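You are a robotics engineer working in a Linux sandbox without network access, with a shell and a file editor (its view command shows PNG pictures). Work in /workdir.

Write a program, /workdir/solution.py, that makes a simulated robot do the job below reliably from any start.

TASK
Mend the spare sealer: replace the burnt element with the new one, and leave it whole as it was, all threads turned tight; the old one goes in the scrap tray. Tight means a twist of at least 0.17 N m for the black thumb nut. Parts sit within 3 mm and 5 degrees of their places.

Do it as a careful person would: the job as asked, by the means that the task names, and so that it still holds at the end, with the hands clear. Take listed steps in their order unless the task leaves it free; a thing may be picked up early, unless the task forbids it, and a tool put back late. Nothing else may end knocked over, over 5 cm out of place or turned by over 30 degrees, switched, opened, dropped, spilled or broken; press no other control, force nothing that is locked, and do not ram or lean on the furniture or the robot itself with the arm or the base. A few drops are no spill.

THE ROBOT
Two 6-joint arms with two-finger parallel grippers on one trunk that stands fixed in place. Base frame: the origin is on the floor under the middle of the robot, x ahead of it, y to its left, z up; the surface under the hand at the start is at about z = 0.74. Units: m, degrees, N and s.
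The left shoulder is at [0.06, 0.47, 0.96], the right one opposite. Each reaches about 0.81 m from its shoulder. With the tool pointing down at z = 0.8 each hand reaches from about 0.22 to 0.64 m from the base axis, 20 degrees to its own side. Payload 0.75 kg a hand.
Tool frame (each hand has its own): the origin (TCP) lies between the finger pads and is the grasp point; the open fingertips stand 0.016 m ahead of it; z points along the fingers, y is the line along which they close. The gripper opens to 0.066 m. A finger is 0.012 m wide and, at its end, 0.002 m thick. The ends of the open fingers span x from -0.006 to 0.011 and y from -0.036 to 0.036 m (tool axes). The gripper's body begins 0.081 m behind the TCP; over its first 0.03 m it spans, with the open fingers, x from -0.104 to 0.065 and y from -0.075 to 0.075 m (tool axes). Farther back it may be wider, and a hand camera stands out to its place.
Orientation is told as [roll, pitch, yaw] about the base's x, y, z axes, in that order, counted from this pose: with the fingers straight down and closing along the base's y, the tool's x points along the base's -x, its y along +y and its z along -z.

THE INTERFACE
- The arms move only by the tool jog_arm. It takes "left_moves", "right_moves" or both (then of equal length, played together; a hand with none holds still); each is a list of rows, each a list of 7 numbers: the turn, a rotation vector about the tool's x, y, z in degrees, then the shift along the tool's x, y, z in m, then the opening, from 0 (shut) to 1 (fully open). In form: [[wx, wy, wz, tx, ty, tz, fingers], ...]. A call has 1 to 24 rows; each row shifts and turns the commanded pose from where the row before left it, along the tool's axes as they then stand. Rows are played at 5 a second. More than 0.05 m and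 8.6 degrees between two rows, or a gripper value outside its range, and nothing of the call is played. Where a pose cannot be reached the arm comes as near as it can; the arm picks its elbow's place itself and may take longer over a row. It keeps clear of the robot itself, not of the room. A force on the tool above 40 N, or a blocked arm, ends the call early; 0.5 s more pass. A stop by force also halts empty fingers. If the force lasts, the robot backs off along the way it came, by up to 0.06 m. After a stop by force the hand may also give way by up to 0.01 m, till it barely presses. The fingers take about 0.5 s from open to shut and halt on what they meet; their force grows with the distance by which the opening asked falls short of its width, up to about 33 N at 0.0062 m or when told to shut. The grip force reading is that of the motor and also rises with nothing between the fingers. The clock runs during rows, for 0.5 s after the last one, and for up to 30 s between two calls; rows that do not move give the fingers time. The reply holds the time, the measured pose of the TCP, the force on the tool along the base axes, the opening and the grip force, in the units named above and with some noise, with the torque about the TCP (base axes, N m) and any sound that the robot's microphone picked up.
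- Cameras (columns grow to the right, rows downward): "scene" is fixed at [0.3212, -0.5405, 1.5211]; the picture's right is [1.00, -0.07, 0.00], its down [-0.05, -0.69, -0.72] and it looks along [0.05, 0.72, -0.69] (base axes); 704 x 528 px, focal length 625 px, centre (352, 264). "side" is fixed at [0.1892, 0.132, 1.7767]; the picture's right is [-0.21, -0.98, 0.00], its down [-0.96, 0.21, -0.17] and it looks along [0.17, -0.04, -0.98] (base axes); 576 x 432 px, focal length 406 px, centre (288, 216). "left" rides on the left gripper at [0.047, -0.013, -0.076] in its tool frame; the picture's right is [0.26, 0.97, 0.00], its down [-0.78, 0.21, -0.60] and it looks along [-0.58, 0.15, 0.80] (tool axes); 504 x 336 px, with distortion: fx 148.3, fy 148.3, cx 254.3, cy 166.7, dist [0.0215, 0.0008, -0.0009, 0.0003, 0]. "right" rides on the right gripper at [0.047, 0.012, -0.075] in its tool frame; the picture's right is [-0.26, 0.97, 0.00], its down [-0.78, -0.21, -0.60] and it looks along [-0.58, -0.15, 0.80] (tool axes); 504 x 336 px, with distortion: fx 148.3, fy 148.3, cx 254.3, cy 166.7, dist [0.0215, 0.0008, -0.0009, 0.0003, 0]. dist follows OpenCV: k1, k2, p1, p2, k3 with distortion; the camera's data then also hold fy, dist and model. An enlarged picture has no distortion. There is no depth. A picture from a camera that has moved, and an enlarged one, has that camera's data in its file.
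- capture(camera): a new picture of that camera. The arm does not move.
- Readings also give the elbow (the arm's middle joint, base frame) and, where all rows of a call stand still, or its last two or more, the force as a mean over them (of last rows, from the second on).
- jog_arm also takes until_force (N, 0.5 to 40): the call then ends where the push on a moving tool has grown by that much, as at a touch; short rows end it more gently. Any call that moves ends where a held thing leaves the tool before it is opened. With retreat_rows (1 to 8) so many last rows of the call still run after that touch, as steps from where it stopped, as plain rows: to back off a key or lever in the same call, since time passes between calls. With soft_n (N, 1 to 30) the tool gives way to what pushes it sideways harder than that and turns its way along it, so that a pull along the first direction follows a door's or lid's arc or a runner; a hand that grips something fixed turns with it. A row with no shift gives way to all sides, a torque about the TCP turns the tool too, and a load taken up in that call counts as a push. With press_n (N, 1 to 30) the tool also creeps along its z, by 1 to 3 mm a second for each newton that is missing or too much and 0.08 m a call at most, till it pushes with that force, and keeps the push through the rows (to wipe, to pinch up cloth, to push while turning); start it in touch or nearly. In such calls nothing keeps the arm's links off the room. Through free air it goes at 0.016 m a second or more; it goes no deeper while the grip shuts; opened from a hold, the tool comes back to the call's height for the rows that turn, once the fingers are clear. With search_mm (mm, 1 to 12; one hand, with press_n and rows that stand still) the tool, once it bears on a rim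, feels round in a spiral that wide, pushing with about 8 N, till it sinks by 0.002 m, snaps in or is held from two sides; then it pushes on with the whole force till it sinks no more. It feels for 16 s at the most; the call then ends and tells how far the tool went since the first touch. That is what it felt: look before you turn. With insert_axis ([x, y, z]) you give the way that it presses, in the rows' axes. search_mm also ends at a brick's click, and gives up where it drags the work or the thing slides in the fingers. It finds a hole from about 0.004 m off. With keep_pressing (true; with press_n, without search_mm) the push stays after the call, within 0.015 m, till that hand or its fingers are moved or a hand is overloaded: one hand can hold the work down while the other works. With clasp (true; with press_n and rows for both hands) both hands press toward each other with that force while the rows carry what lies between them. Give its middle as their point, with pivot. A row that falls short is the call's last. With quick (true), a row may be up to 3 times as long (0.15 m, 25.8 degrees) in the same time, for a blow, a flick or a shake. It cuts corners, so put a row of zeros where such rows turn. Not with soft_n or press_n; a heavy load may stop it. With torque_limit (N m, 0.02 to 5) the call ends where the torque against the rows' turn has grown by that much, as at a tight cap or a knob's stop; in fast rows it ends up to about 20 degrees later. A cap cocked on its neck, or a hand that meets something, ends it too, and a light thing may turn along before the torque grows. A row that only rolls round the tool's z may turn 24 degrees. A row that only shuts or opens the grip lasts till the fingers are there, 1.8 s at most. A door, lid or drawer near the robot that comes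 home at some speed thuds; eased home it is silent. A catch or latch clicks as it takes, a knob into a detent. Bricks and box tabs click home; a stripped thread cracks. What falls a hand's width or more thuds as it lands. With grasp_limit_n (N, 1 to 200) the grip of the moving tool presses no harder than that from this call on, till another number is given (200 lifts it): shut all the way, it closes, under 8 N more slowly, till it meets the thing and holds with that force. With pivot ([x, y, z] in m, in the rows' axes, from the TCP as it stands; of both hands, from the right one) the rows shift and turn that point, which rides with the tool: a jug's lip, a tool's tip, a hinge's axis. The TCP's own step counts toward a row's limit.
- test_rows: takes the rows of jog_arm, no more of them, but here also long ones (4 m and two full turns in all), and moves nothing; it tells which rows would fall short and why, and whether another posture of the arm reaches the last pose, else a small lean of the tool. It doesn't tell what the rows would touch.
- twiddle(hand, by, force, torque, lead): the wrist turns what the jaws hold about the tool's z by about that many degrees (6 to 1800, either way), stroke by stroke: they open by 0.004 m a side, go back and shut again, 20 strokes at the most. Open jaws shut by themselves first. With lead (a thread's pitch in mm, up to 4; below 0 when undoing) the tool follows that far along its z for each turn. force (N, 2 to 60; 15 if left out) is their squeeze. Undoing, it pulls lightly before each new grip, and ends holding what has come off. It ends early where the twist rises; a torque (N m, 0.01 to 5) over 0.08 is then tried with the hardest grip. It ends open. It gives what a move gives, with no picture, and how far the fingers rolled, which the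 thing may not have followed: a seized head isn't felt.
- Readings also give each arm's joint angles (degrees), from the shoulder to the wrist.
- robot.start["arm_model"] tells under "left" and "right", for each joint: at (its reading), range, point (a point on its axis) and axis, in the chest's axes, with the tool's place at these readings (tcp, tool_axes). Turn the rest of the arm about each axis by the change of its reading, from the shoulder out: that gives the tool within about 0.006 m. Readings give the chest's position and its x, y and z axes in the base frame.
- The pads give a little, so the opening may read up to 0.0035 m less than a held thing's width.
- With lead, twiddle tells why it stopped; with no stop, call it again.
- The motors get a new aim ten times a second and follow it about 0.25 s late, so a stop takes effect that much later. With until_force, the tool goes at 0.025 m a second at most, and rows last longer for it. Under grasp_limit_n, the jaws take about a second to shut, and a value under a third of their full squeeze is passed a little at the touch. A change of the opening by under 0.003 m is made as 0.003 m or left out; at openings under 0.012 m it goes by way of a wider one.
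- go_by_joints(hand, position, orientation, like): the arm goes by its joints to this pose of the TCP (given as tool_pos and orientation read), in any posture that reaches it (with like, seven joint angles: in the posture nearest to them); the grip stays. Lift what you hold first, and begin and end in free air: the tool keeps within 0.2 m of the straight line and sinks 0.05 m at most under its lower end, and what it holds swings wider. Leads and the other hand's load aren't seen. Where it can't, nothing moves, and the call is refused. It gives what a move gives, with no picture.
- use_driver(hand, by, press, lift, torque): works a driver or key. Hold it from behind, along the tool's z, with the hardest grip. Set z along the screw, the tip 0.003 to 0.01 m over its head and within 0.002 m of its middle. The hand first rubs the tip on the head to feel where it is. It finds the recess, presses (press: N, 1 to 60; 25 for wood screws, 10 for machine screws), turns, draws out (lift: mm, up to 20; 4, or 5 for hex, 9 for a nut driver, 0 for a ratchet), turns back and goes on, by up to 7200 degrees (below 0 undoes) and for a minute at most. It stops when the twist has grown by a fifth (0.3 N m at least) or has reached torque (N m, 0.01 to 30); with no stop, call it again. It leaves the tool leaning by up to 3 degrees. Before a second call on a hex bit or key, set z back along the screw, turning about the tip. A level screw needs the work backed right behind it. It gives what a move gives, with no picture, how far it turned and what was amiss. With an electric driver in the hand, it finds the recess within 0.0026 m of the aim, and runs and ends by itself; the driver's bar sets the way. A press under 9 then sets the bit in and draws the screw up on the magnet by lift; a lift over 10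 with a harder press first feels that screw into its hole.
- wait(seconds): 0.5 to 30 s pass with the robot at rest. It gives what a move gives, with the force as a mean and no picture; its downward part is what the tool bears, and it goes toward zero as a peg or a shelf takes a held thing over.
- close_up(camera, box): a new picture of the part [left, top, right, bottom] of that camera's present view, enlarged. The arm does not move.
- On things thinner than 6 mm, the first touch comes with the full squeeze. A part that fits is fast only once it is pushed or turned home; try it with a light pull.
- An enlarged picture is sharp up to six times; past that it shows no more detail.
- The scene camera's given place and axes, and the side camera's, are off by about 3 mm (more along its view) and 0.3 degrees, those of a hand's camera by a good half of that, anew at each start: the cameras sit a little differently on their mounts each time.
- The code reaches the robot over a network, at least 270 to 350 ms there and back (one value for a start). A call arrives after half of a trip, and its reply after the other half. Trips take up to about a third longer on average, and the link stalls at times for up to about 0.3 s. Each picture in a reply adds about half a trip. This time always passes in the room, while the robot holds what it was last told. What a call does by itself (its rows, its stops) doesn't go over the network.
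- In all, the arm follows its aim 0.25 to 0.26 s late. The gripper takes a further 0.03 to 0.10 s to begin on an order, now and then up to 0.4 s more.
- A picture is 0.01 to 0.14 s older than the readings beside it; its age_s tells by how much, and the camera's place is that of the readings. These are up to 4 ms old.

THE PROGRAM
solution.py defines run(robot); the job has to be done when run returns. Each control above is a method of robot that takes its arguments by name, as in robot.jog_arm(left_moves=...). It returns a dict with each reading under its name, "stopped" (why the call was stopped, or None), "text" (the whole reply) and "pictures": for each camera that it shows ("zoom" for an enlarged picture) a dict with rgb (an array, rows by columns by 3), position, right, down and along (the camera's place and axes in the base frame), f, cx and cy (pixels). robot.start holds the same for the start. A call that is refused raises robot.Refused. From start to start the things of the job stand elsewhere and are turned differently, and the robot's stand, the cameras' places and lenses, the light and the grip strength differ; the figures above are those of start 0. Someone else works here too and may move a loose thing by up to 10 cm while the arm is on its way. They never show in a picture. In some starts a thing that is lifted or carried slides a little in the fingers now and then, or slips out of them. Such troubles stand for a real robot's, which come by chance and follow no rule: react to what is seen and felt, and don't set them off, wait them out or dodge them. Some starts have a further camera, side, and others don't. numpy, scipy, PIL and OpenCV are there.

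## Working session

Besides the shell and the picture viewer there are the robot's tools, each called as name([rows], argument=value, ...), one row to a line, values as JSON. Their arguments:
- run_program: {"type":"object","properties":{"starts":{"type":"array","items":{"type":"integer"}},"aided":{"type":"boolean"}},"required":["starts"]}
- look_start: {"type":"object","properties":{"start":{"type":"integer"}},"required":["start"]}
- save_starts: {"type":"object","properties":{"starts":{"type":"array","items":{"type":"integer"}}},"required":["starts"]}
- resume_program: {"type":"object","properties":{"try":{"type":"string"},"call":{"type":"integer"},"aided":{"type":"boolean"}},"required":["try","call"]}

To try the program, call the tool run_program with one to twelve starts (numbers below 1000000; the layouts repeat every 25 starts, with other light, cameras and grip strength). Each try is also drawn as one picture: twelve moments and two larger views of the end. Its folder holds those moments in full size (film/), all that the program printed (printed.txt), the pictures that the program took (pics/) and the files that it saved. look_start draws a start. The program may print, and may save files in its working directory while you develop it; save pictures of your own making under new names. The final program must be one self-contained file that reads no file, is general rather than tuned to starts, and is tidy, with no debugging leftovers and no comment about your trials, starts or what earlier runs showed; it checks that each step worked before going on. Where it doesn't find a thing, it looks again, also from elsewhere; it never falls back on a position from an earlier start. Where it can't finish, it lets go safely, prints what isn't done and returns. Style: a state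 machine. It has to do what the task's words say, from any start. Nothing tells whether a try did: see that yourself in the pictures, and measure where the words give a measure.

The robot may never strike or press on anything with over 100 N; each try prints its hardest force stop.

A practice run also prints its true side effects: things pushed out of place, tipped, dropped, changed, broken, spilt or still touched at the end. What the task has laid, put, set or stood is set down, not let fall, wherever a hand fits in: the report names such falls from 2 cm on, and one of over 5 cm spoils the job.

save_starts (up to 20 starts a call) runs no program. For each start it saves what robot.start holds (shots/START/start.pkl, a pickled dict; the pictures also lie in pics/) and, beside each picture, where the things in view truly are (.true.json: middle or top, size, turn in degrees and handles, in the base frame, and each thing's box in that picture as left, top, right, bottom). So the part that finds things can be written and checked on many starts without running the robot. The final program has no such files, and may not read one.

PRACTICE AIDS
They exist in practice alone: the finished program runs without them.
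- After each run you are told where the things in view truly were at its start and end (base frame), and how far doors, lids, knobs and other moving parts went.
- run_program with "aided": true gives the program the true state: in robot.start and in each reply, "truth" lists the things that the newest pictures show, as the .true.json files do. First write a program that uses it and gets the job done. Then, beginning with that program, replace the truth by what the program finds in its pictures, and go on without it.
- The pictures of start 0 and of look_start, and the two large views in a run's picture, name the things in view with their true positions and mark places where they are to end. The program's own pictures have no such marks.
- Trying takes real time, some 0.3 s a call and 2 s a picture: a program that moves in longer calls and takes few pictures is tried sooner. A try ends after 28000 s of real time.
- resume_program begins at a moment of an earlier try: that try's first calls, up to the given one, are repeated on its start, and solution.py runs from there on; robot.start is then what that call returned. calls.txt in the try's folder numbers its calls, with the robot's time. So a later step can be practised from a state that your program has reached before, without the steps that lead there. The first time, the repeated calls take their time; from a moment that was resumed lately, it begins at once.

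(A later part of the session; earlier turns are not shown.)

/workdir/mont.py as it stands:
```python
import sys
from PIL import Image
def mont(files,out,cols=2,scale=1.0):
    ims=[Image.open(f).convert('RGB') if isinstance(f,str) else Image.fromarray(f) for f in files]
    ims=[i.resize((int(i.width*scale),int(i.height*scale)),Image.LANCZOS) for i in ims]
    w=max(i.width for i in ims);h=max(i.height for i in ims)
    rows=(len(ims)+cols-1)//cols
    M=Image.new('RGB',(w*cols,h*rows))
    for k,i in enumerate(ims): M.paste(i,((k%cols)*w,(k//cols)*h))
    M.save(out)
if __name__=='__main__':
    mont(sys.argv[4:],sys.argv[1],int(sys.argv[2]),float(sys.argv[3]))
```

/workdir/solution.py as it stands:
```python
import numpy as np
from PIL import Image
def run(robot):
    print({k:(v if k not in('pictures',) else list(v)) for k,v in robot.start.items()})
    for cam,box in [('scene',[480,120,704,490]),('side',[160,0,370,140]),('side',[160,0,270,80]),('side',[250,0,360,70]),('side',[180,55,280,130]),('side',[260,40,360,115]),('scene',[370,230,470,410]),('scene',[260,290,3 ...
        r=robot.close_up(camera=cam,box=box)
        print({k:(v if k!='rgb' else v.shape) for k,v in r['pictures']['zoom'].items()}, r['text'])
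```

View /tmp/a.png

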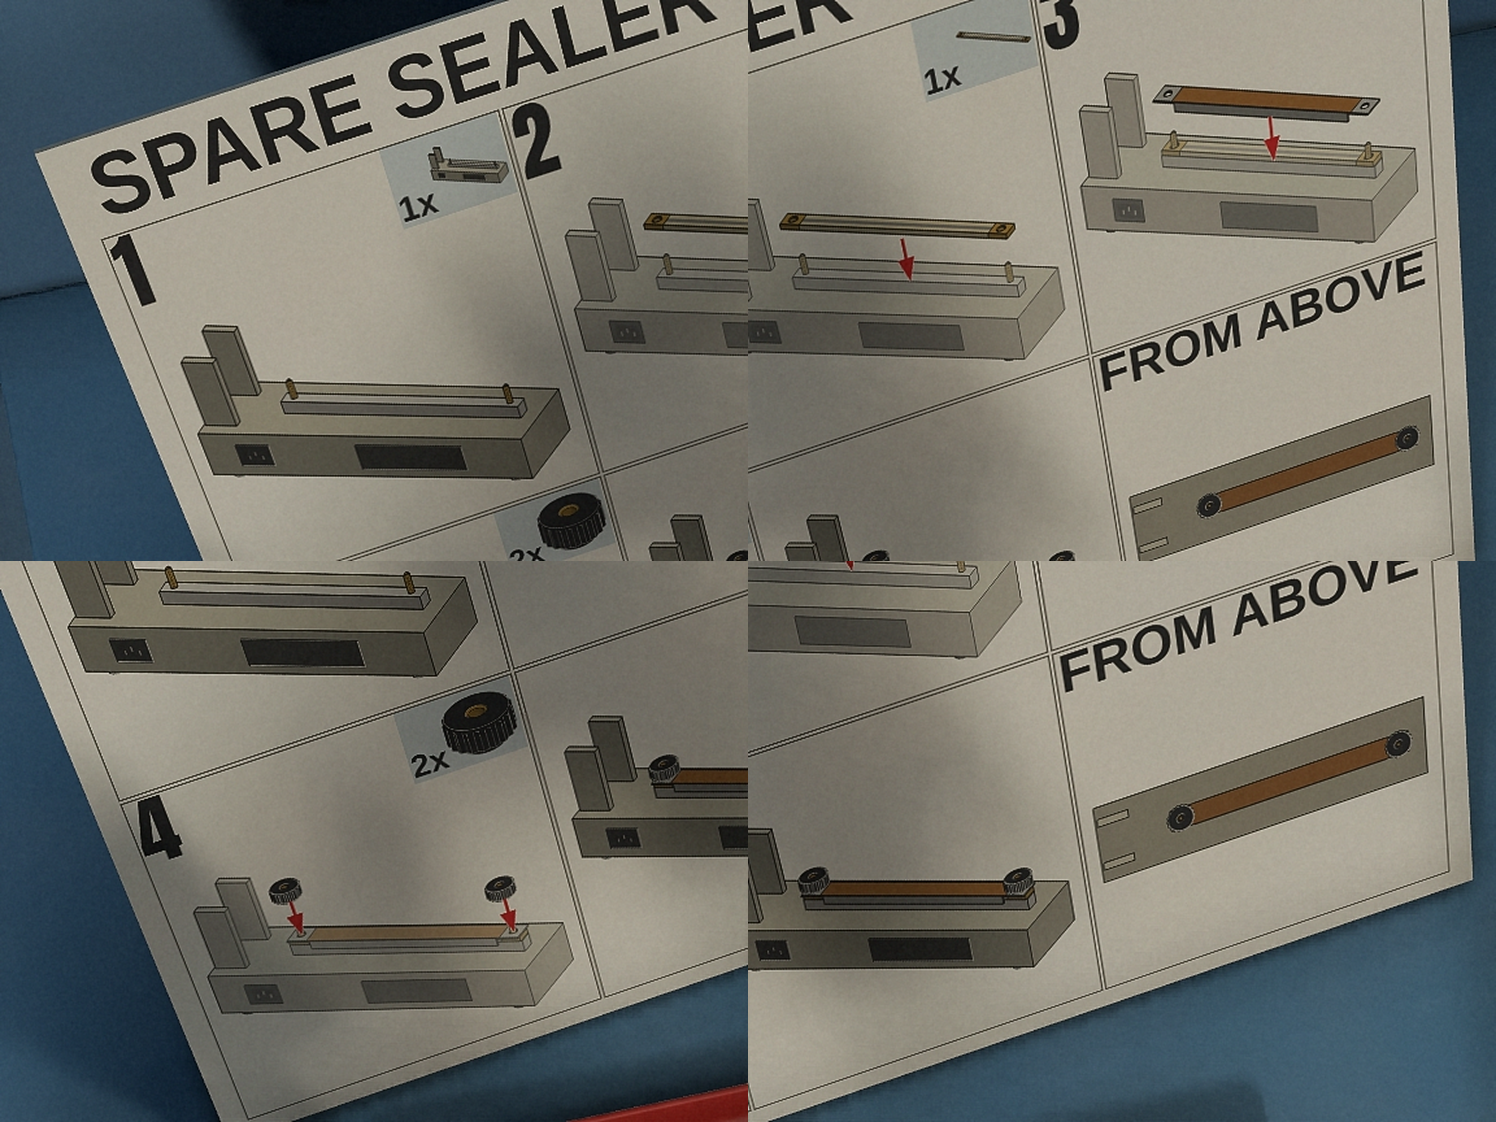

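View /tmp/b.png

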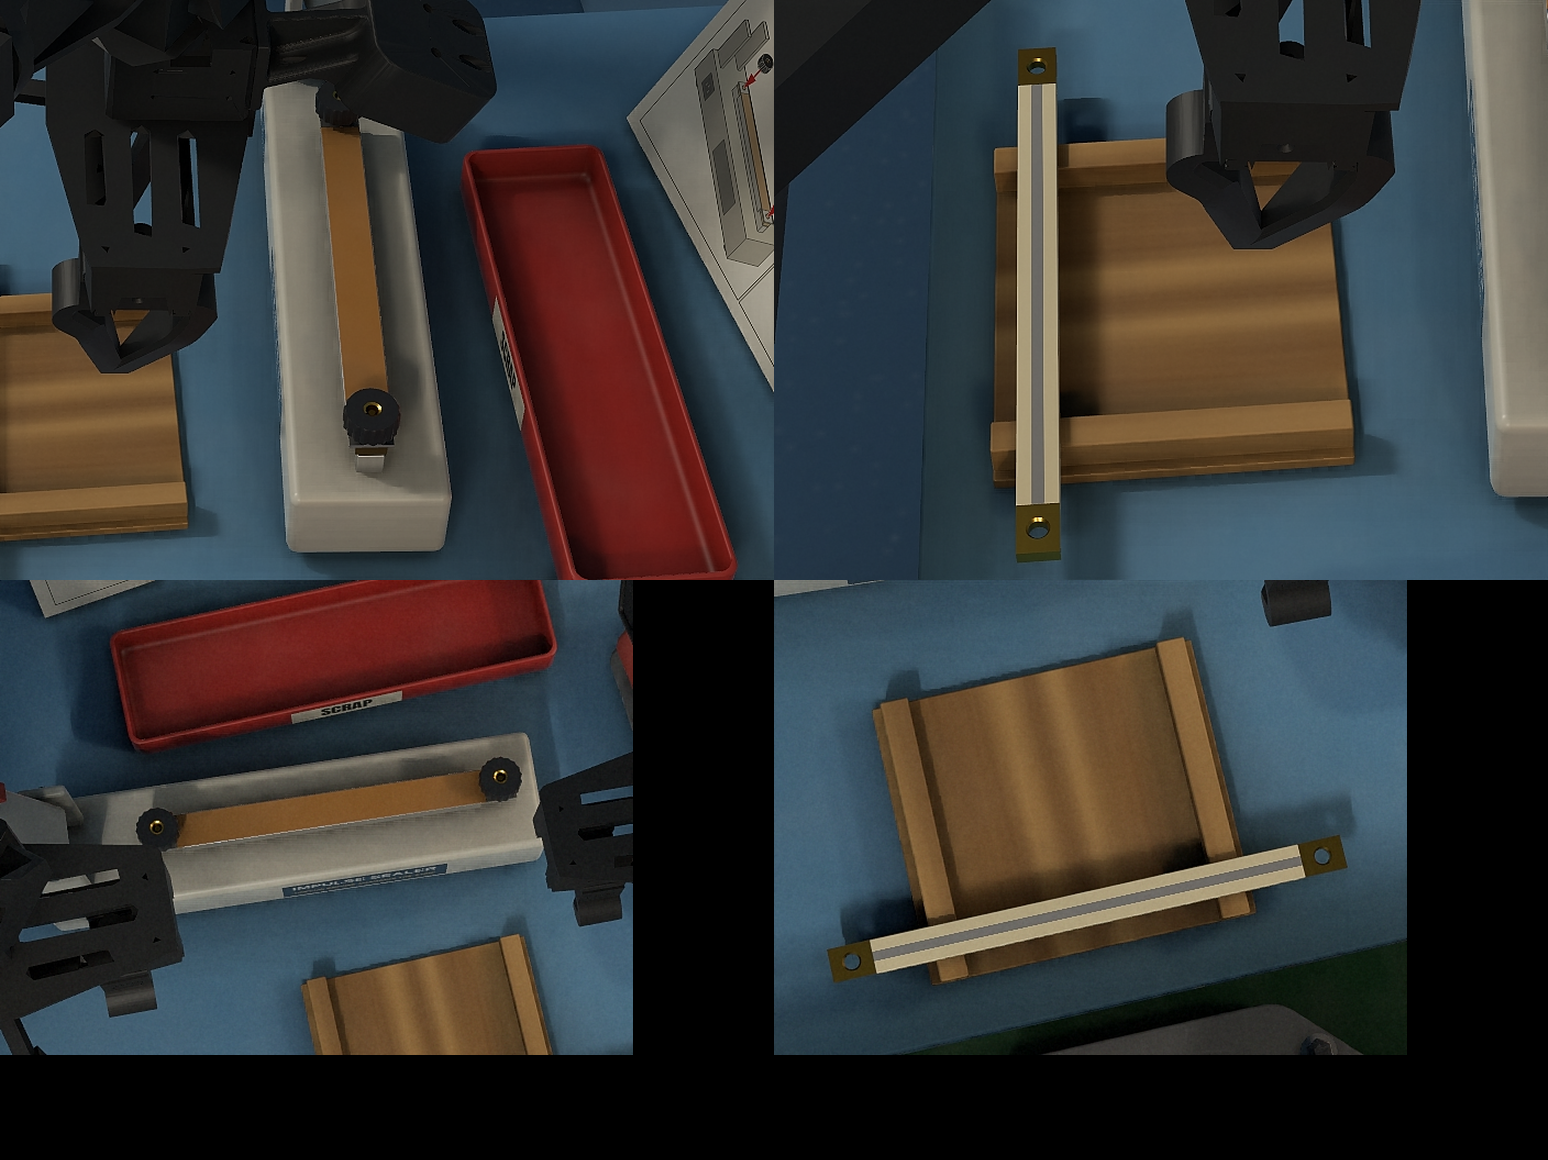

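```bash
cd /workdir; python3 mont.py /tmp/a.png 3 0.85 shots/{1,2,3,4,5,6}/pics/000_scene.png;  python3 mont.py /tmp/b.png 3 0.85 shots/{7,8,9,10,11,0}/pics/000_scene.png; cat > lay.py <<'EOF'
import pickle,json,sys,glob,os
import numpy as np
for s in sorted(int(x) for x in os.listdir('shots')):
    st=pickle.load(open(f'shots/{s}/start.pkl','rb'))
    th={}
    for f in glob.glob(f'shots/{s}/pics/*.true.json'):
        for t in json.load(open(f))['things']:
            th[(t['name'],tuple(t.get('centre',t.get('top'))))]=t
    print('---',s,list(st['pictures']),'L',st['left_tool_pos'],'R',st['right_tool_pos'],'chest',st['chest position'])
    for c in('scene','side'):
        if c in st['pictures']: p=st['pictures'][c]; print('  ',c,p['position'],p['along'],p['f'],p['rgb'].shape)
    for (n,c),t in th.items():
        if any(k in n for k in('seal','elem','cover','nut','tray','rest')) and 'top' not in t: print('    ',n,c,t.get('size'),t.get('yaw'),t.get('now',''))
    print('    other',[ (n,c) for (n,c) in th if not any(k in n for k in('seal','elem','cover','nut','tray','rest'))])
EOF
python3 lay.py
```

```text
--- 0 ['scene', 'right', 'left', 'side'] L [0.3333, 0.2524, 1.0593] R [0.3476, -0.0496, 0.9696] chest [0.0, -0.0001, 0.9601]
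   scene [ 0.3212 -0.5405  1.5211] [ 0.0511  0.7187 -0.6935] 624.8 (528, 704, 3)
   side [0.1892 0.132  1.7767] [ 0.1684 -0.0368 -0.985 ] 406.4 (432, 576, 3)
     spare sealer (0.456, 0.127, 0.796) [0.3, 0.072, 0.112] -93.0 
     new element (0.263, 0.07, 0.758) [0.218, 0.014, 0.005] -90.0 
     jaw cover (0.454, 0.102, 0.802) [0.218, 0.02, 0.009] -93.0 
     black thumb nut (0.461, 0.202, 0.814) [0.025, 0.024, 0.014] -93.0 
     black thumb nut (0.448, 0.002, 0.814) [0.025, 0.024, 0.014] -93.0 
     spare sealer arm (0.468, 0.327, 0.985) None None 115.0
     strip rest (0.307, 0.07, 0.748) [0.14, 0.12, 0.016] -90.0 
     scrap tray (0.568, 0.077, 0.753) [0.27, 0.075, 0.026] -90.0 
     sealer leaflet (0.755, 0.056, 0.873) [0.42, 0.193, 0.265] -82.0 
    other [('folded red t-shirt', (0.448, -0.2, 0.771)), ('folded grey t-shirt', (0.445, -0.196, 0.75)), ('yellow t-shirt', (0.37, -0.44, 0.77))]
--- 1 ['scene', 'right', 'left', 'side'] L [0.3231, 0.145, 1.0403] R [0.3034, -0.1827, 1.0813] chest [0.0, 0.0003, 0.96]
   scene [ 0.0237 -0.9427  1.6079] [ 0.2735  0.7623 -0.5866] 725.3 (528, 704, 3)
   side [0.251  0.1254 1.7506] [ 0.1606 -0.2224 -0.9616] 576.7 (432, 576, 3)
     spare sealer (0.453, -0.01, 0.796) [0.3, 0.072, 0.112] -98.0 
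     new element (0.261, -0.065, 0.758) [0.218, 0.014, 0.005] -98.0 
     jaw cover (0.449, -0.035, 0.802) [0.218, 0.02, 0.009] -98.0 
     black thumb nut (0.463, 0.064, 0.814) [0.025, 0.024, 0.014] -98.0 
     black thumb nut (0.436, -0.134, 0.814) [0.025, 0.024, 0.014] -98.0 
     spare sealer arm (0.48, 0.189, 0.985) None None 115.0
     strip rest (0.305, -0.071, 0.748) [0.14, 0.12, 0.016] -98.0 
     scrap tray (0.562, -0.067, 0.753) [0.27, 0.075, 0.026] -92.0 
    other [('folded red t-shirt', (0.428, -0.337, 0.771)), ('folded grey t-shirt', (0.425, -0.334, 0.75))]
--- 2 ['scene', 'right', 'left', 'side'] L [0.3087, 0.1745, 1.0906] R [0.3306, -0.1213, 0.9946] chest [-0.0, -0.0001, 0.9599]
   scene [ 0.4386 -0.5986  1.4659] [ 0.0561  0.7654 -0.6411] 725.3 (528, 704, 3)
   side [ 0.1048 -0.1695  2.0738] [ 0.2545  0.157  -0.9542] 593.5 (432, 576, 3)
     spare sealer (0.473, 0.087, 0.796) [0.3, 0.072, 0.112] -86.0 
     new element (0.293, 0.042, 0.758) [0.218, 0.014, 0.005] -71.0 
     jaw cover (0.475, 0.062, 0.802) [0.218, 0.02, 0.009] -86.0 
     black thumb nut (0.469, 0.162, 0.814) [0.025, 0.024, 0.014] -86.0 
     black thumb nut (0.481, -0.038, 0.814) [0.025, 0.024, 0.014] -86.0 
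     burnt element (0.475, 0.062, 0.802) [0.218, 0.014, 0.005] -86.0 
     spare sealer arm (0.461, 0.287, 0.985) None None 115.0
     strip rest (0.334, 0.056, 0.748) [0.14, 0.12, 0.016] -71.0 
     scrap tray (0.584, 0.077, 0.753) [0.27, 0.075, 0.026] -80.0 
    other [('folded red t-shirt', (0.513, -0.216, 0.771)), ('folded grey t-shirt', (0.51, -0.213, 0.75)), ('yellow t-shirt', (0.479, -0.466, 0.77))]
--- 3 ['scene', 'right', 'left', 'side'] L [0.3477, 0.2333, 1.072] R [0.3314, -0.1192, 1.0032] chest [0.0, -0.0, 0.96]
   scene [ 0.3229 -0.6894  1.4169] [ 0.1796  0.805  -0.5655] 725.3 (528, 704, 3)
   side [ 0.2879 -0.0584  1.7776] [ 0.1119  0.0349 -0.9931] 410.2 (432, 576, 3)
     spare sealer (0.465, 0.076, 0.796) [0.3, 0.072, 0.112] -72.0 
     new element (0.281, 0.03, 0.758) [0.218, 0.014, 0.005] -77.0 
     jaw cover (0.472, 0.052, 0.802) [0.218, 0.02, 0.009] -72.0 
     black thumb nut (0.442, 0.147, 0.814) [0.025, 0.024, 0.014] -72.0 
     black thumb nut (0.503, -0.043, 0.814) [0.025, 0.024, 0.014] -72.0 
     burnt element (0.472, 0.052, 0.802) [0.218, 0.014, 0.005] -72.0 
     spare sealer arm (0.404, 0.267, 0.985) None None 115.0
     strip rest (0.323, 0.04, 0.748) [0.14, 0.12, 0.016] -77.0 
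     scrap tray (0.577, 0.073, 0.753) [0.27, 0.075, 0.026] -78.0 
    other [('folded red t-shirt', (0.516, -0.223, 0.771)), ('folded grey t-shirt', (0.513, -0.22, 0.75))]
--- 4 ['scene', 'right', 'left', 'side'] L [0.3381, 0.0957, 0.9699] R [0.328, -0.2598, 1.0888] chest [0.0001, 0.0001, 0.9599]
   scene [ 0.7937 -0.5147  1.5651] [-0.3742  0.4366 -0.8181] 586.7 (528, 704, 3)
   side [ 0.0966 -0.0857  1.7495] [ 0.2924 -0.0112 -0.9562] 462.4 (432, 576, 3)
     spare sealer (0.476, -0.075, 0.796) [0.3, 0.072, 0.112] -80.0 
     new element (0.297, -0.095, 0.758) [0.218, 0.014, 0.005] -89.0 
     jaw cover (0.48, -0.1, 0.802) [0.218, 0.02, 0.009] -80.0 
     black thumb nut (0.463, -0.002, 0.814) [0.025, 0.024, 0.014] -80.0 
     black thumb nut (0.497, -0.199, 0.814) [0.025, 0.024, 0.014] -80.0 
     spare sealer arm (0.441, 0.122, 0.985) None None 115.0
     strip rest (0.341, -0.095, 0.748) [0.14, 0.12, 0.016] -89.0 
     scrap tray (0.593, -0.093, 0.753) [0.27, 0.075, 0.026] -87.0 
    other [('folded red t-shirt', (0.486, -0.375, 0.771)), ('folded grey t-shirt', (0.483, -0.372, 0.75))]
--- 5 ['scene', 'right', 'left', 'side'] L [0.3155, 0.1599, 1.0595] R [0.2802, -0.066, 1.0556] chest [-0.0001, 0.0001, 0.9601]
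   scene [ 0.2158 -1.0432  1.5667] [ 0.2256  0.8234 -0.5207] 725.3 (528, 704, 3)
   side [0.2602 0.0758 1.8053] [ 0.1786 -0.1074 -0.9781] 445.7 (432, 576, 3)
     spare sealer (0.47, 0.082, 0.796) [0.3, 0.072, 0.112] -91.0 
     new element (0.293, -0.013, 0.758) [0.218, 0.014, 0.005] -84.0 
     jaw cover (0.47, 0.057, 0.802) [0.218, 0.02, 0.009] -91.0 
     black thumb nut (0.471, 0.157, 0.814) [0.025, 0.024, 0.014] -91.0 
     black thumb nut (0.469, -0.043, 0.814) [0.025, 0.024, 0.014] -91.0 
     spare sealer arm (0.472, 0.283, 0.985) None None 115.0
     strip rest (0.337, -0.008, 0.748) [0.14, 0.12, 0.016] -84.0 
     scrap tray (0.589, 0.031, 0.753) [0.27, 0.075, 0.026] -88.0 
    other [('folded red t-shirt', (0.476, -0.249, 0.771)), ('folded grey t-shirt', (0.473, -0.245, 0.75))]
--- 6 ['scene', 'right', 'left', 'side'] L [0.3462, 0.0658, 0.9696] R [0.4301, -0.2973, 1.0174] chest [0.0, 0.0, 0.96]
   scene [ 0.7332 -0.5299  1.5514] [-0.3521  0.4669 -0.8112] 565.0 (528, 704, 3)
   side [ 0.1921 -0.135   1.7755] [ 0.1784 -0.0347 -0.9833] 404.5 (432, 576, 3)
     spare sealer (0.481, -0.058, 0.796) [0.3, 0.072, 0.112] -102.0 
     new element (0.284, -0.048, 0.758) [0.218, 0.014, 0.005] -100.0 
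     jaw cover (0.476, -0.082, 0.802) [0.218, 0.02, 0.009] -102.0 
     black thumb nut (0.497, 0.015, 0.814) [0.025, 0.024, 0.014] -102.0 
     black thumb nut (0.454, -0.18, 0.814) [0.025, 0.024, 0.014] -102.0 
     spare sealer arm (0.524, 0.138, 0.985) None None 115.0
     strip rest (0.327, -0.056, 0.748) [0.14, 0.12, 0.016] -100.0 
     sealer leaflet (0.703, -0.25, 0.873) [0.42, 0.193, 0.265] -99.0 
     scrap tray (0.57, -0.123, 0.753) [0.27, 0.075, 0.026] -99.0 
    other [('folded red t-shirt', (0.406, -0.376, 0.771)), ('folded grey t-shirt', (0.404, -0.372, 0.75)), ('yellow t-shirt', (0.29, -0.6, 0.77))]
--- 7 ['scene', 'right', 'left', 'side'] L [0.3973, 0.244, 1.0179] R [0.3324, -0.1178, 1.0395] chest [-0.0002, 0.0, 0.9599]
   scene [ 0.7591 -0.2609  1.6058] [-0.3317  0.3868 -0.8604] 604.8 (528, 704, 3)
   side [0.0805 0.0538 1.716 ] [ 0.3216  0.0061 -0.9469] 455.2 (432, 576, 3)
     spare sealer (0.468, 0.073, 0.796) [0.3, 0.072, 0.112] -89.0 
     new element (0.304, 0.101, 0.758) [0.218, 0.014, 0.005] -92.0 
     jaw cover (0.468, 0.048, 0.802) [0.218, 0.02, 0.009] -89.0 
     black thumb nut (0.467, 0.148, 0.814) [0.025, 0.024, 0.014] -89.0 
     black thumb nut (0.47, -0.052, 0.814) [0.025, 0.024, 0.014] -89.0 
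     spare sealer arm (0.465, 0.274, 0.985) None None 115.0
     strip rest (0.348, 0.099, 0.748) [0.14, 0.12, 0.016] -92.0 
     scrap tray (0.586, 0.046, 0.753) [0.27, 0.075, 0.026] -91.0 
    other [('folded red t-shirt', (0.461, -0.229, 0.771)), ('folded grey t-shirt', (0.458, -0.226, 0.75)), ('yellow t-shirt', (0.379, -0.468, 0.77))]
--- 8 ['scene', 'right', 'left', 'side'] L [0.3457, 0.3004, 1.0814] R [0.3434, -0.0753, 0.9995] chest [0.0002, 0.0, 0.9599]
   scene [ 0.3025 -0.7645  1.7383] [ 0.0325  0.7335 -0.679 ] 725.3 (528, 704, 3)
   side [0.1632 0.1156 1.7567] [ 0.1748  0.0407 -0.9838] 422.7 (432, 576, 3)
     spare sealer (0.429, 0.115, 0.796) [0.3, 0.072, 0.112] -78.0 
     new element (0.267, 0.06, 0.758) [0.218, 0.014, 0.005] -81.0 
     jaw cover (0.434, 0.09, 0.802) [0.218, 0.02, 0.009] -78.0 
     black thumb nut (0.414, 0.188, 0.814) [0.025, 0.024, 0.014] -78.0 
     black thumb nut (0.454, -0.007, 0.814) [0.025, 0.024, 0.014] -78.0 
     spare sealer arm (0.388, 0.312, 0.985) None None 115.0
     strip rest (0.31, 0.066, 0.748) [0.14, 0.12, 0.016] -81.0 
     scrap tray (0.549, 0.117, 0.753) [0.27, 0.075, 0.026] -77.0 
    other [('folded red t-shirt', (0.494, -0.18, 0.771)), ('folded grey t-shirt', (0.491, -0.177, 0.75))]
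--- 9 ['scene', 'right', 'left', 'side'] L [0.3046, 0.2871, 1.0554] R [0.3431, -0.0795, 1.0304] chest [-0.0, 0.0, 0.9601]
   scene [-0.4907  0.411   1.7076] [ 0.7213 -0.279  -0.6339] 725.3 (528, 704, 3)
   side [0.0724 0.04   1.7429] [ 0.3359  0.0787 -0.9386] 463.7 (432, 576, 3)
     spare sealer (0.48, 0.148, 0.796) [0.3, 0.072, 0.112] -79.0 
     new element (0.305, 0.113, 0.758) [0.218, 0.014, 0.005] -69.0 
     jaw cover (0.485, 0.124, 0.802) [0.218, 0.02, 0.009] -79.0 
     black thumb nut (0.466, 0.222, 0.814) [0.025, 0.024, 0.014] -79.0 
     black thumb nut (0.505, 0.026, 0.814) [0.025, 0.024, 0.014] -79.0 
     spare sealer arm (0.441, 0.345, 0.985) None None 115.0
     strip rest (0.346, 0.129, 0.748) [0.14, 0.12, 0.016] -69.0 
     scrap tray (0.592, 0.149, 0.753) [0.27, 0.075, 0.026] -76.0 
    other [('folded red t-shirt', (0.542, -0.149, 0.771)), ('folded grey t-shirt', (0.538, -0.146, 0.75))]
--- 10 ['scene', 'right', 'left', 'side'] L [0.3554, 0.2214, 1.0724] R [0.2809, -0.0659, 1.0482] chest [-0.0001, -0.0002, 0.96]
   scene [ 0.1821 -0.4361  1.528 ] [ 0.2036  0.673  -0.7111] 662.8 (528, 704, 3)
   side [ 0.0886 -0.0188  2.0689] [ 0.2402  0.0932 -0.9662] 593.5 (432, 576, 3)
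     spare sealer (0.464, 0.118, 0.796) [0.3, 0.072, 0.112] -75.0 
     new element (0.277, 0.149, 0.758) [0.218, 0.014, 0.005] -88.0 
     jaw cover (0.471, 0.094, 0.802) [0.218, 0.02, 0.009] -75.0 
     black thumb nut (0.445, 0.191, 0.814) [0.025, 0.024, 0.014] -75.0 
     black thumb nut (0.497, -0.002, 0.814) [0.025, 0.024, 0.014] -75.0 
     spare sealer arm (0.412, 0.312, 0.985) None None 115.0
     strip rest (0.321, 0.151, 0.748) [0.14, 0.12, 0.016] -88.0 
     scrap tray (0.585, 0.123, 0.753) [0.27, 0.075, 0.026] -76.0 
    other [('folded red t-shirt', (0.534, -0.175, 0.771)), ('folded grey t-shirt', (0.53, -0.172, 0.75))]
--- 11 ['scene', 'right', 'left', 'side'] L [0.3389, 0.0979, 0.9698] R [0.3512, -0.2262, 1.0067] chest [0.0002, -0.0001, 0.9599]
   scene [0.6202 0.48   1.5391] [-0.1713 -0.6338 -0.7543] 725.3 (528, 704, 3)
   side [0.2493 0.069  1.7729] [ 0.1904 -0.1719 -0.9665] 448.2 (432, 576, 3)
     spare sealer (0.467, -0.069, 0.796) [0.3, 0.072, 0.112] -91.0 
     new element (0.288, -0.046, 0.758) [0.218, 0.014, 0.005] -97.0 
     jaw cover (0.467, -0.094, 0.802) [0.218, 0.02, 0.009] -91.0 
     black thumb nut (0.468, 0.006, 0.814) [0.025, 0.024, 0.014] -91.0 
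     black thumb nut (0.465, -0.194, 0.814) [0.025, 0.024, 0.014] -91.0 
     spare sealer arm (0.471, 0.132, 0.985) None None 115.0
     strip rest (0.332, -0.051, 0.748) [0.14, 0.12, 0.016] -97.0 
     scrap tray (0.589, -0.103, 0.753) [0.27, 0.075, 0.026] -94.0 
    other [('folded red t-shirt', (0.446, -0.369, 0.771)), ('folded grey t-shirt', (0.443, -0.365, 0.75)), ('yellow t-shirt', (0.348, -0.602, 0.77))]
```

View /tmp/a.png

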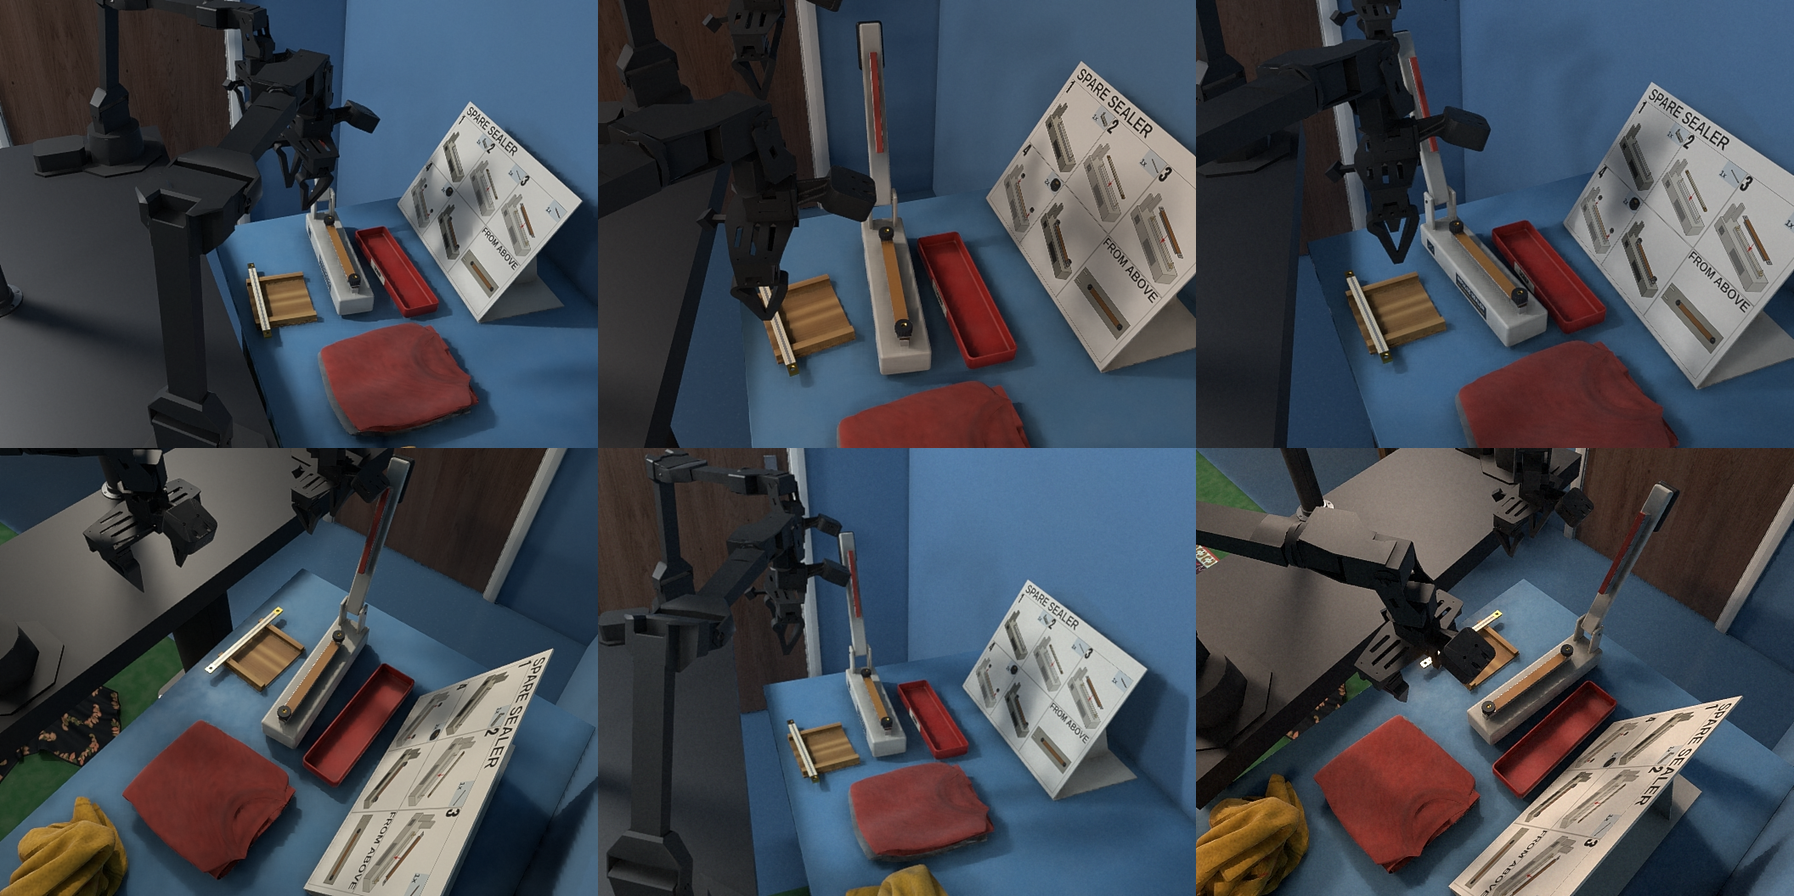

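View /tmp/b.png

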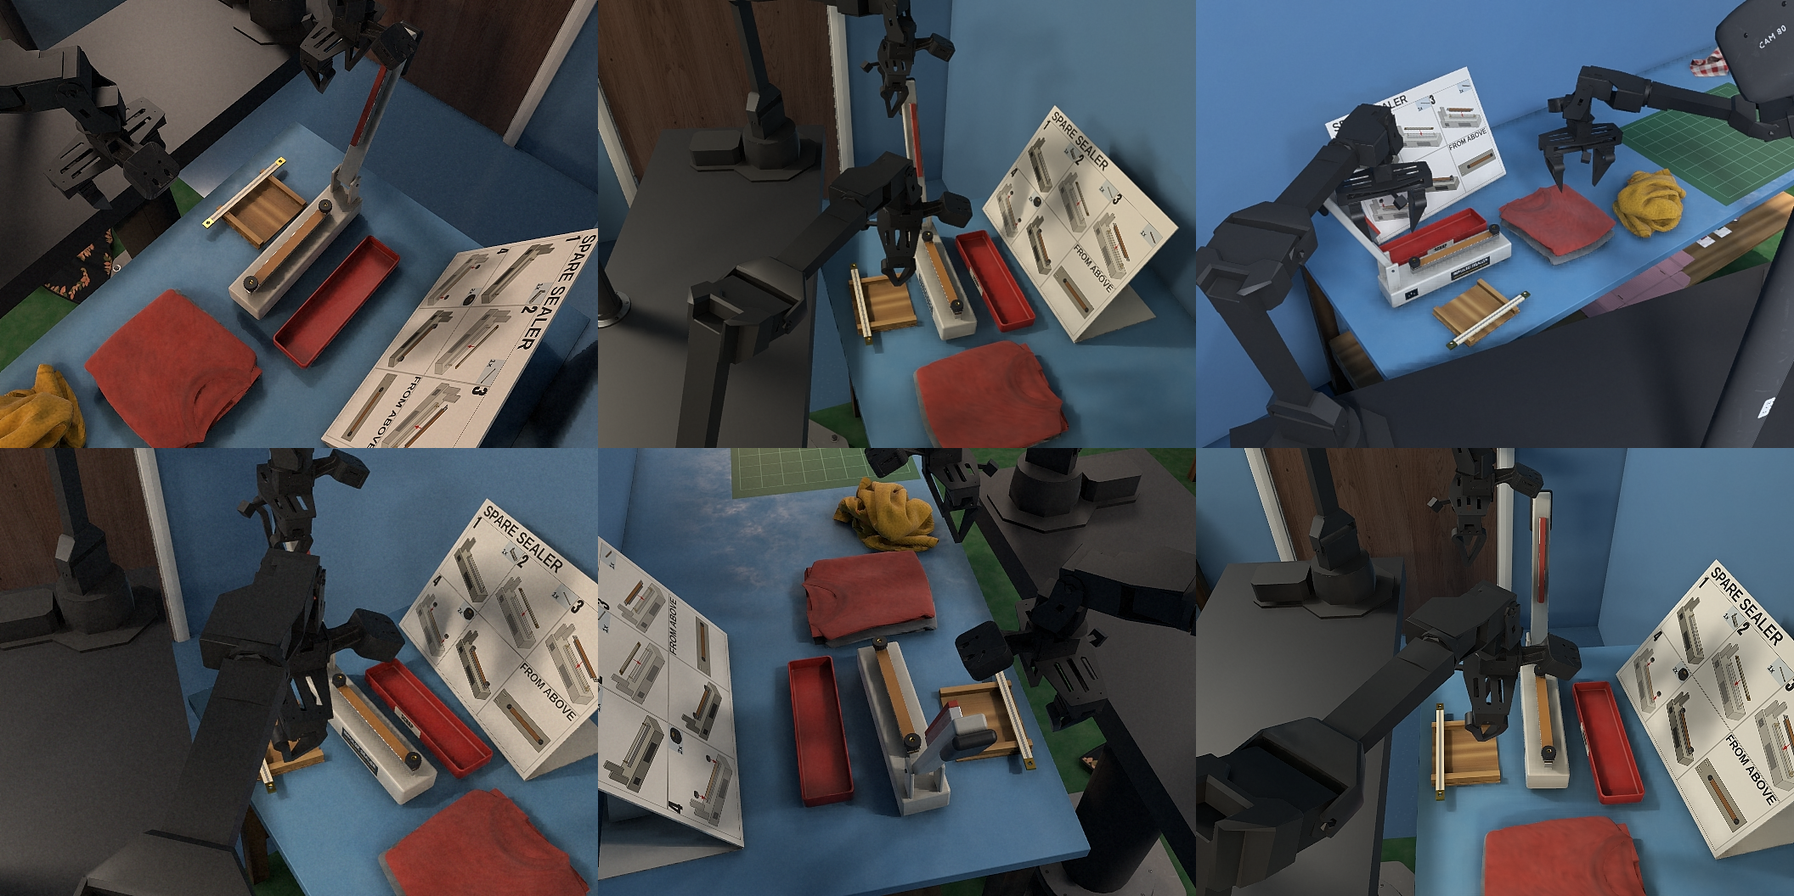

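```bash
cd /workdir; mkdir -p dev; cat > dev/base.py <<'EOF'
import numpy as np, pickle, time, cv2
from scipy.spatial.transform import Rotation as Rot
np.set_printoptions(precision=4,suppress=True,linewidth=160)
R0=np.diag([-1.,1,-1])
def rpy(o): return Rot.from_euler('xyz',o,degrees=True).as_matrix()@R0
def torpy(R): return Rot.from_matrix(R@R0).as_euler('xyz',degrees=True)
def rv(v): return Rot.from_rotvec(v,degrees=True).as_matrix()
class Bot:
    def __init__(s,robot):
        s.r=robot; s.last=dict(robot.start); s.log=[]; s.n=0
        s.cmd={h:s.pose(h) for h in('left','right')}
        s.open={h:min(1,s.last[h+'_grip_width']/0.066) for h in('left','right')}
    def pose(s,h): return np.array(s.last[h+'_tool_pos']),rpy(s.last[h+'_orientation'])
    def call(s,name,**k):
        t=time.time(); r=getattr(s.r,name)(**k); s.n+=1
        s.last.update(r)
        s.log.append((name,k,{a:b for a,b in r.items() if a!='pictures'},{c:{a:b for a,b in p.items() if a!='rgb'} for c,p in r.get('pictures',{}).items()}))
        s.dt=time.time()-t
        return r
    def show(s,h,tag=''):
        L=s.last
        print(s.n,tag,'t',L['time_s'],'pos',L[h+'_tool_pos'],'o',L[h+'_orientation'],'cmd',s.cmd[h][0],torpy(s.cmd[h][1]).round(1),'F',L[h+'_contact_force'],'T',L[h+'_wrist_torque'],'w',L[h+'_grip_width'],L[h+'_grasp_force'],'q',L[h+'_joint angles'],'stop',L.get('stopped'),list(L.get('pictures',{})),round(s.dt,1))
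    def rows(s,h,p,R,g=None,step=0.02,ang=8,hold=0):
        p0,Rc=s.cmd[h]; g=s.open[h] if g is None else g
        w=Rot.from_matrix(Rc.T@R).as_rotvec(degrees=True)
        n=int(max(1,np.ceil(np.linalg.norm(p-p0)/step),np.ceil(np.linalg.norm(w)/ang)))
        rows=[]
        for i in range(n):
            rows.append([*(w/n),*(Rc.T@(p-p0)/n),g]); Rc=Rc@rv(w/n)
        rows+=[[0,0,0,0,0,0,g]]*hold
        return [[float(x) for x in r] for r in rows]
    def move(s,h,p,R=None,g=None,step=0.02,ang=8,hold=0,**k):
        p=np.array(p,float); R=s.cmd[h][1] if R is None else R
        rows=s.rows(h,p,R,g,step,ang,hold)
        for i in range(0,len(rows),24): r=s.call('jog_arm',**{h+'_moves':rows[i:i+24]},**k)
        s.cmd[h]=(p,R)
        if g is not None: s.open[h]=g
        s.show(h,'move'); return r
    def save(s): pickle.dump(s.log,open('log.pkl','wb'))
EOF
cat > dev/e1.py <<'EOF'
def run(robot):
    b=Bot(robot)
    r=b.move('right',[0.33,-0.25,1.0],rpy([0,0,0])); print(r['text'])
    h='left'
    b.move(h,[0.33,0.15,1.0],rpy([0,0,0]))
    for i in range(2): b.move(h,b.cmd[h][0],hold=2)
    b.move(h,[0.42,0.10,0.92],rpy([0,0,0]))
    r=b.call('capture',camera='left'); print(b.dt,r['text'])
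    b.move(h,[0.44,0.10,0.90],rpy([0,0,-90]))
    r=b.call('capture',camera='left')
    r=b.call('close_up',camera='left',box=[0,0,504,336]); print(b.dt,r['text'])
    r=b.call('close_up',camera='left',box=[126,20,378,188]); print(b.dt,r['text'])
    b.move(h,[0.454,0.10,0.85],rpy([0,0,-93]))
    r=b.call('capture',camera='left')
    b.move(h,[0.454,0.10,0.85],g=0.22,hold=3)
    r=b.call('capture',camera='left')
    r=b.call('capture',camera='scene')
    r=b.call('wait',seconds=0.5); print(b.dt,r['text'])
    r=b.call('test_rows',left_moves=[[0,0,0,-0.1,0,0,1],[0,0,0,-0.05,0,0,1]]); print(b.dt,r)
    b.save()
EOF
cat dev/base.py dev/e1.py > solution.py
```

```text
(no output)
```

run_program(starts=[0], aided=true)

```text
start 0: the program ran to its end; ended at 21 s after 17 calls; force stops 0; side effects: none; picture: runs/003_start0/film.png
truly, at the start (base frame, m): spare sealer middle [0.456, 0.127, 0.796], turned -93.0 degrees; new element middle [0.263, 0.07, 0.758], turned -90.0 degrees; jaw cover middle [0.454, 0.102, 0.802], turned -93.0 degrees; black thumb nut middle [0.461, 0.202, 0.814], turned -93.0 degrees; black thumb nut middle [0.448, 0.002, 0.814], turned -93.0 degrees; scrap tray top [0.568, 0.077, 0.744], turned -90.0 degrees; spare sealer arm middle [0.468, 0.327, 0.985], turned to 115.0 degrees (shut 0.0, open 115.0); strip rest middle [0.307, 0.07, 0.748], turned -90.0 degrees; folded red t-shirt middle [0.448, -0.2, 0.771], turned -88.0 degrees; folded grey t-shirt middle [0.445, -0.196, 0.75], turned -91.0 degrees; scrap tray middle [0.568, 0.077, 0.753], turned -90.0 degrees; sealer leaflet middle [0.755, 0.056, 0.873], turned -82.0 degrees; yellow t-shirt middle [0.37, -0.44, 0.77], its own corners (two of the hem, then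 the upper outer ends) [[0.292, -0.42, 0.742], [0.359, -0.468, 0.744], [0.359, -0.526, 0.741], [0.314, -0.351, 0.741]], the middle of its top edge [0.469, -0.464, 0.749], 17% lying open
truly, at the end (base frame, m): spare sealer middle [0.456, 0.127, 0.796], turned -93.0 degrees; new element middle [0.263, 0.07, 0.758], turned -90.0 degrees; jaw cover middle [0.454, 0.102, 0.802], turned -93.0 degrees; black thumb nut middle [0.461, 0.202, 0.814], turned -93.0 degrees; black thumb nut middle [0.448, 0.002, 0.814], turned -93.0 degrees; scrap tray top [0.568, 0.077, 0.744], turned -90.0 degrees; scrap tray middle [0.568, 0.077, 0.753], turned -90.0 degrees; strip rest middle [0.307, 0.07, 0.748], turned -90.0 degrees; spare sealer arm middle [0.468, 0.327, 0.985], turned to 115.0 degrees (shut 0.0, open 115.0); folded red t-shirt middle [0.448, -0.2, 0.771], turned -88.0 degrees; folded grey t-shirt middle [0.445, -0.196, 0.75], turned -91.0 degrees; sealer leaflet middle [0.755, 0.056, 0.873], turned -82.0 degrees; yellow t-shirt middle [0.37, -0.44, 0.77], its own corners (two of the hem, then the upper outer ends) [[0.292, -0.42, 0.742], [0.359, -0.468, 0.744], [0.359, -0.526, 0.741], [0.314, -0.351, 0.741]], the middle of its top edge [0.469, -0.464, 0.749], 17% lying open
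truly, parts that move: spare sealer arm turns from 0 (shut) to 115 (open) degrees: 115 at the start, 115 to 115 on the way, 115 at the end
ches the last pose from here; it does with the tool turned by [-22.0, -20.0, 0.0] degrees about the base axes)', 'left hand would fall short': 'row 1, 2 (row 1: joint 2 at its end (1 is at the shoulder); short by 0.016 m and 0.0 degrees; no clear posture reaches the last pose from here; it does with the tool turned by [-22.0, -20.0, 0.0] degrees about the base axes)', 'truth': [{'name': 'spare sealer', 'centre': [0.456, 0.127, 0.796], 'size': [0.3, 0.072, 0.112], 'yaw': -93.0, 'tilt': 0, 'foot_top_z': [0.74, 0.852]}, {'name': 'new element', 'centre': [0.263, 0.07, 0.758], 'size': [0.218, 0.014, 0.005], 'yaw': -90.0, 'tilt': 0, 'foot_top_z': [0.756, 0.761]}, {'name': 'jaw cover', 'centre': [0.454, 0.102, 0.802], 'size': [0.218, 0.02, 0.009], 'yaw': -93.0, 'tilt': 0, 'foot_top_z': [0.797, 0.807]}, {'name': 'black thumb nut', 'centre': [0.461, 0.202, 0.814], 'size': [0.025, 0.024, 0.014], 'yaw': -93.0, 'tilt': 0, 'foot_top_z': [0.807, 0.821]}, {'name': 'black thumb nut', 'centre': [0.448, 0.002, 0.814], 'size': [0.025, 0.024, 0.014], 'yaw': -93.0, 'tilt': 0, 'foot_top_z': [0.807, 0.821]}, {'name': 'scrap tray', 'top': [0.568, 0.077, 0.744], 'size': [0.264, 0.069], 'yaw': -90.0}, {'name': 'scrap tray', 'centre': [0.568, 0.077, 0.753], 'size': [0.27, 0.075, 0.026], 'yaw': -90.0, 'tilt': 0, 'foot_top_z': [0.74, 0.766]}, {'name': 'strip rest', 'centre': [0.307, 0.07, 0.748], 'size': [0.14, 0.12, 0.016], 'yaw': -90.0, 'tilt': 0, 'foot_top_z': [0.74, 0.756]}, {'name': 'spare sealer arm', 'centre': [0.468, 0.327, 0.985], 'handles': [[0.471, 0.379, 1.059]], 'moves': 'turns', 'axis': [-1.0, 0.06, 0.0], 'pivot': [0.464, 0.261, 0.84], 'now': 115.0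, 'shut_open': [0.0, 115.0]}, {'name': 'folded red t-shirt', 'centre': [0.448, -0.2, 0.771], 'size': [0.215, 0.244, 0.021], 'yaw': -88.0, 'tilt': 0, 'foot_top_z': [0.761, 0.781]}, {'name': 'folded grey t-shirt', 'centre': [0.445, -0.196, 0.75], 'size': [0.215, 0.244, 0.021], 'yaw': -91.0, 'tilt': 0, 'foot_top_z': [0.738, 0.762]}, {'name': 'sealer leaflet', 'centre': [0.755, 0.056, 0.873], 'size': [0.42, 0.193, 0.265], 'yaw': -82.0, 'tilt': 0, 'foot_top_z': [0.74, 1.005]}, {'name': 'yellow t-shirt', 'centre': [0.37, -0.44, 0.77], 'corners': [[0.361, -0.546, 0.752], [0.483, -0.475, 0.746], [0.37, -0.34, 0.749], [0.276, -0.345, 0.755]], 'top_z': 0.828, 'own_corners': [[0.292, -0.42, 0.742], [0.359, -0.468, 0.744], [0.359, -0.526, 0.741], [0.314, -0.351, 0.741]], 'lies_open': 0.17, 'neck': [0.469, -0.464, 0.749]}], 'pictures': {}}
```

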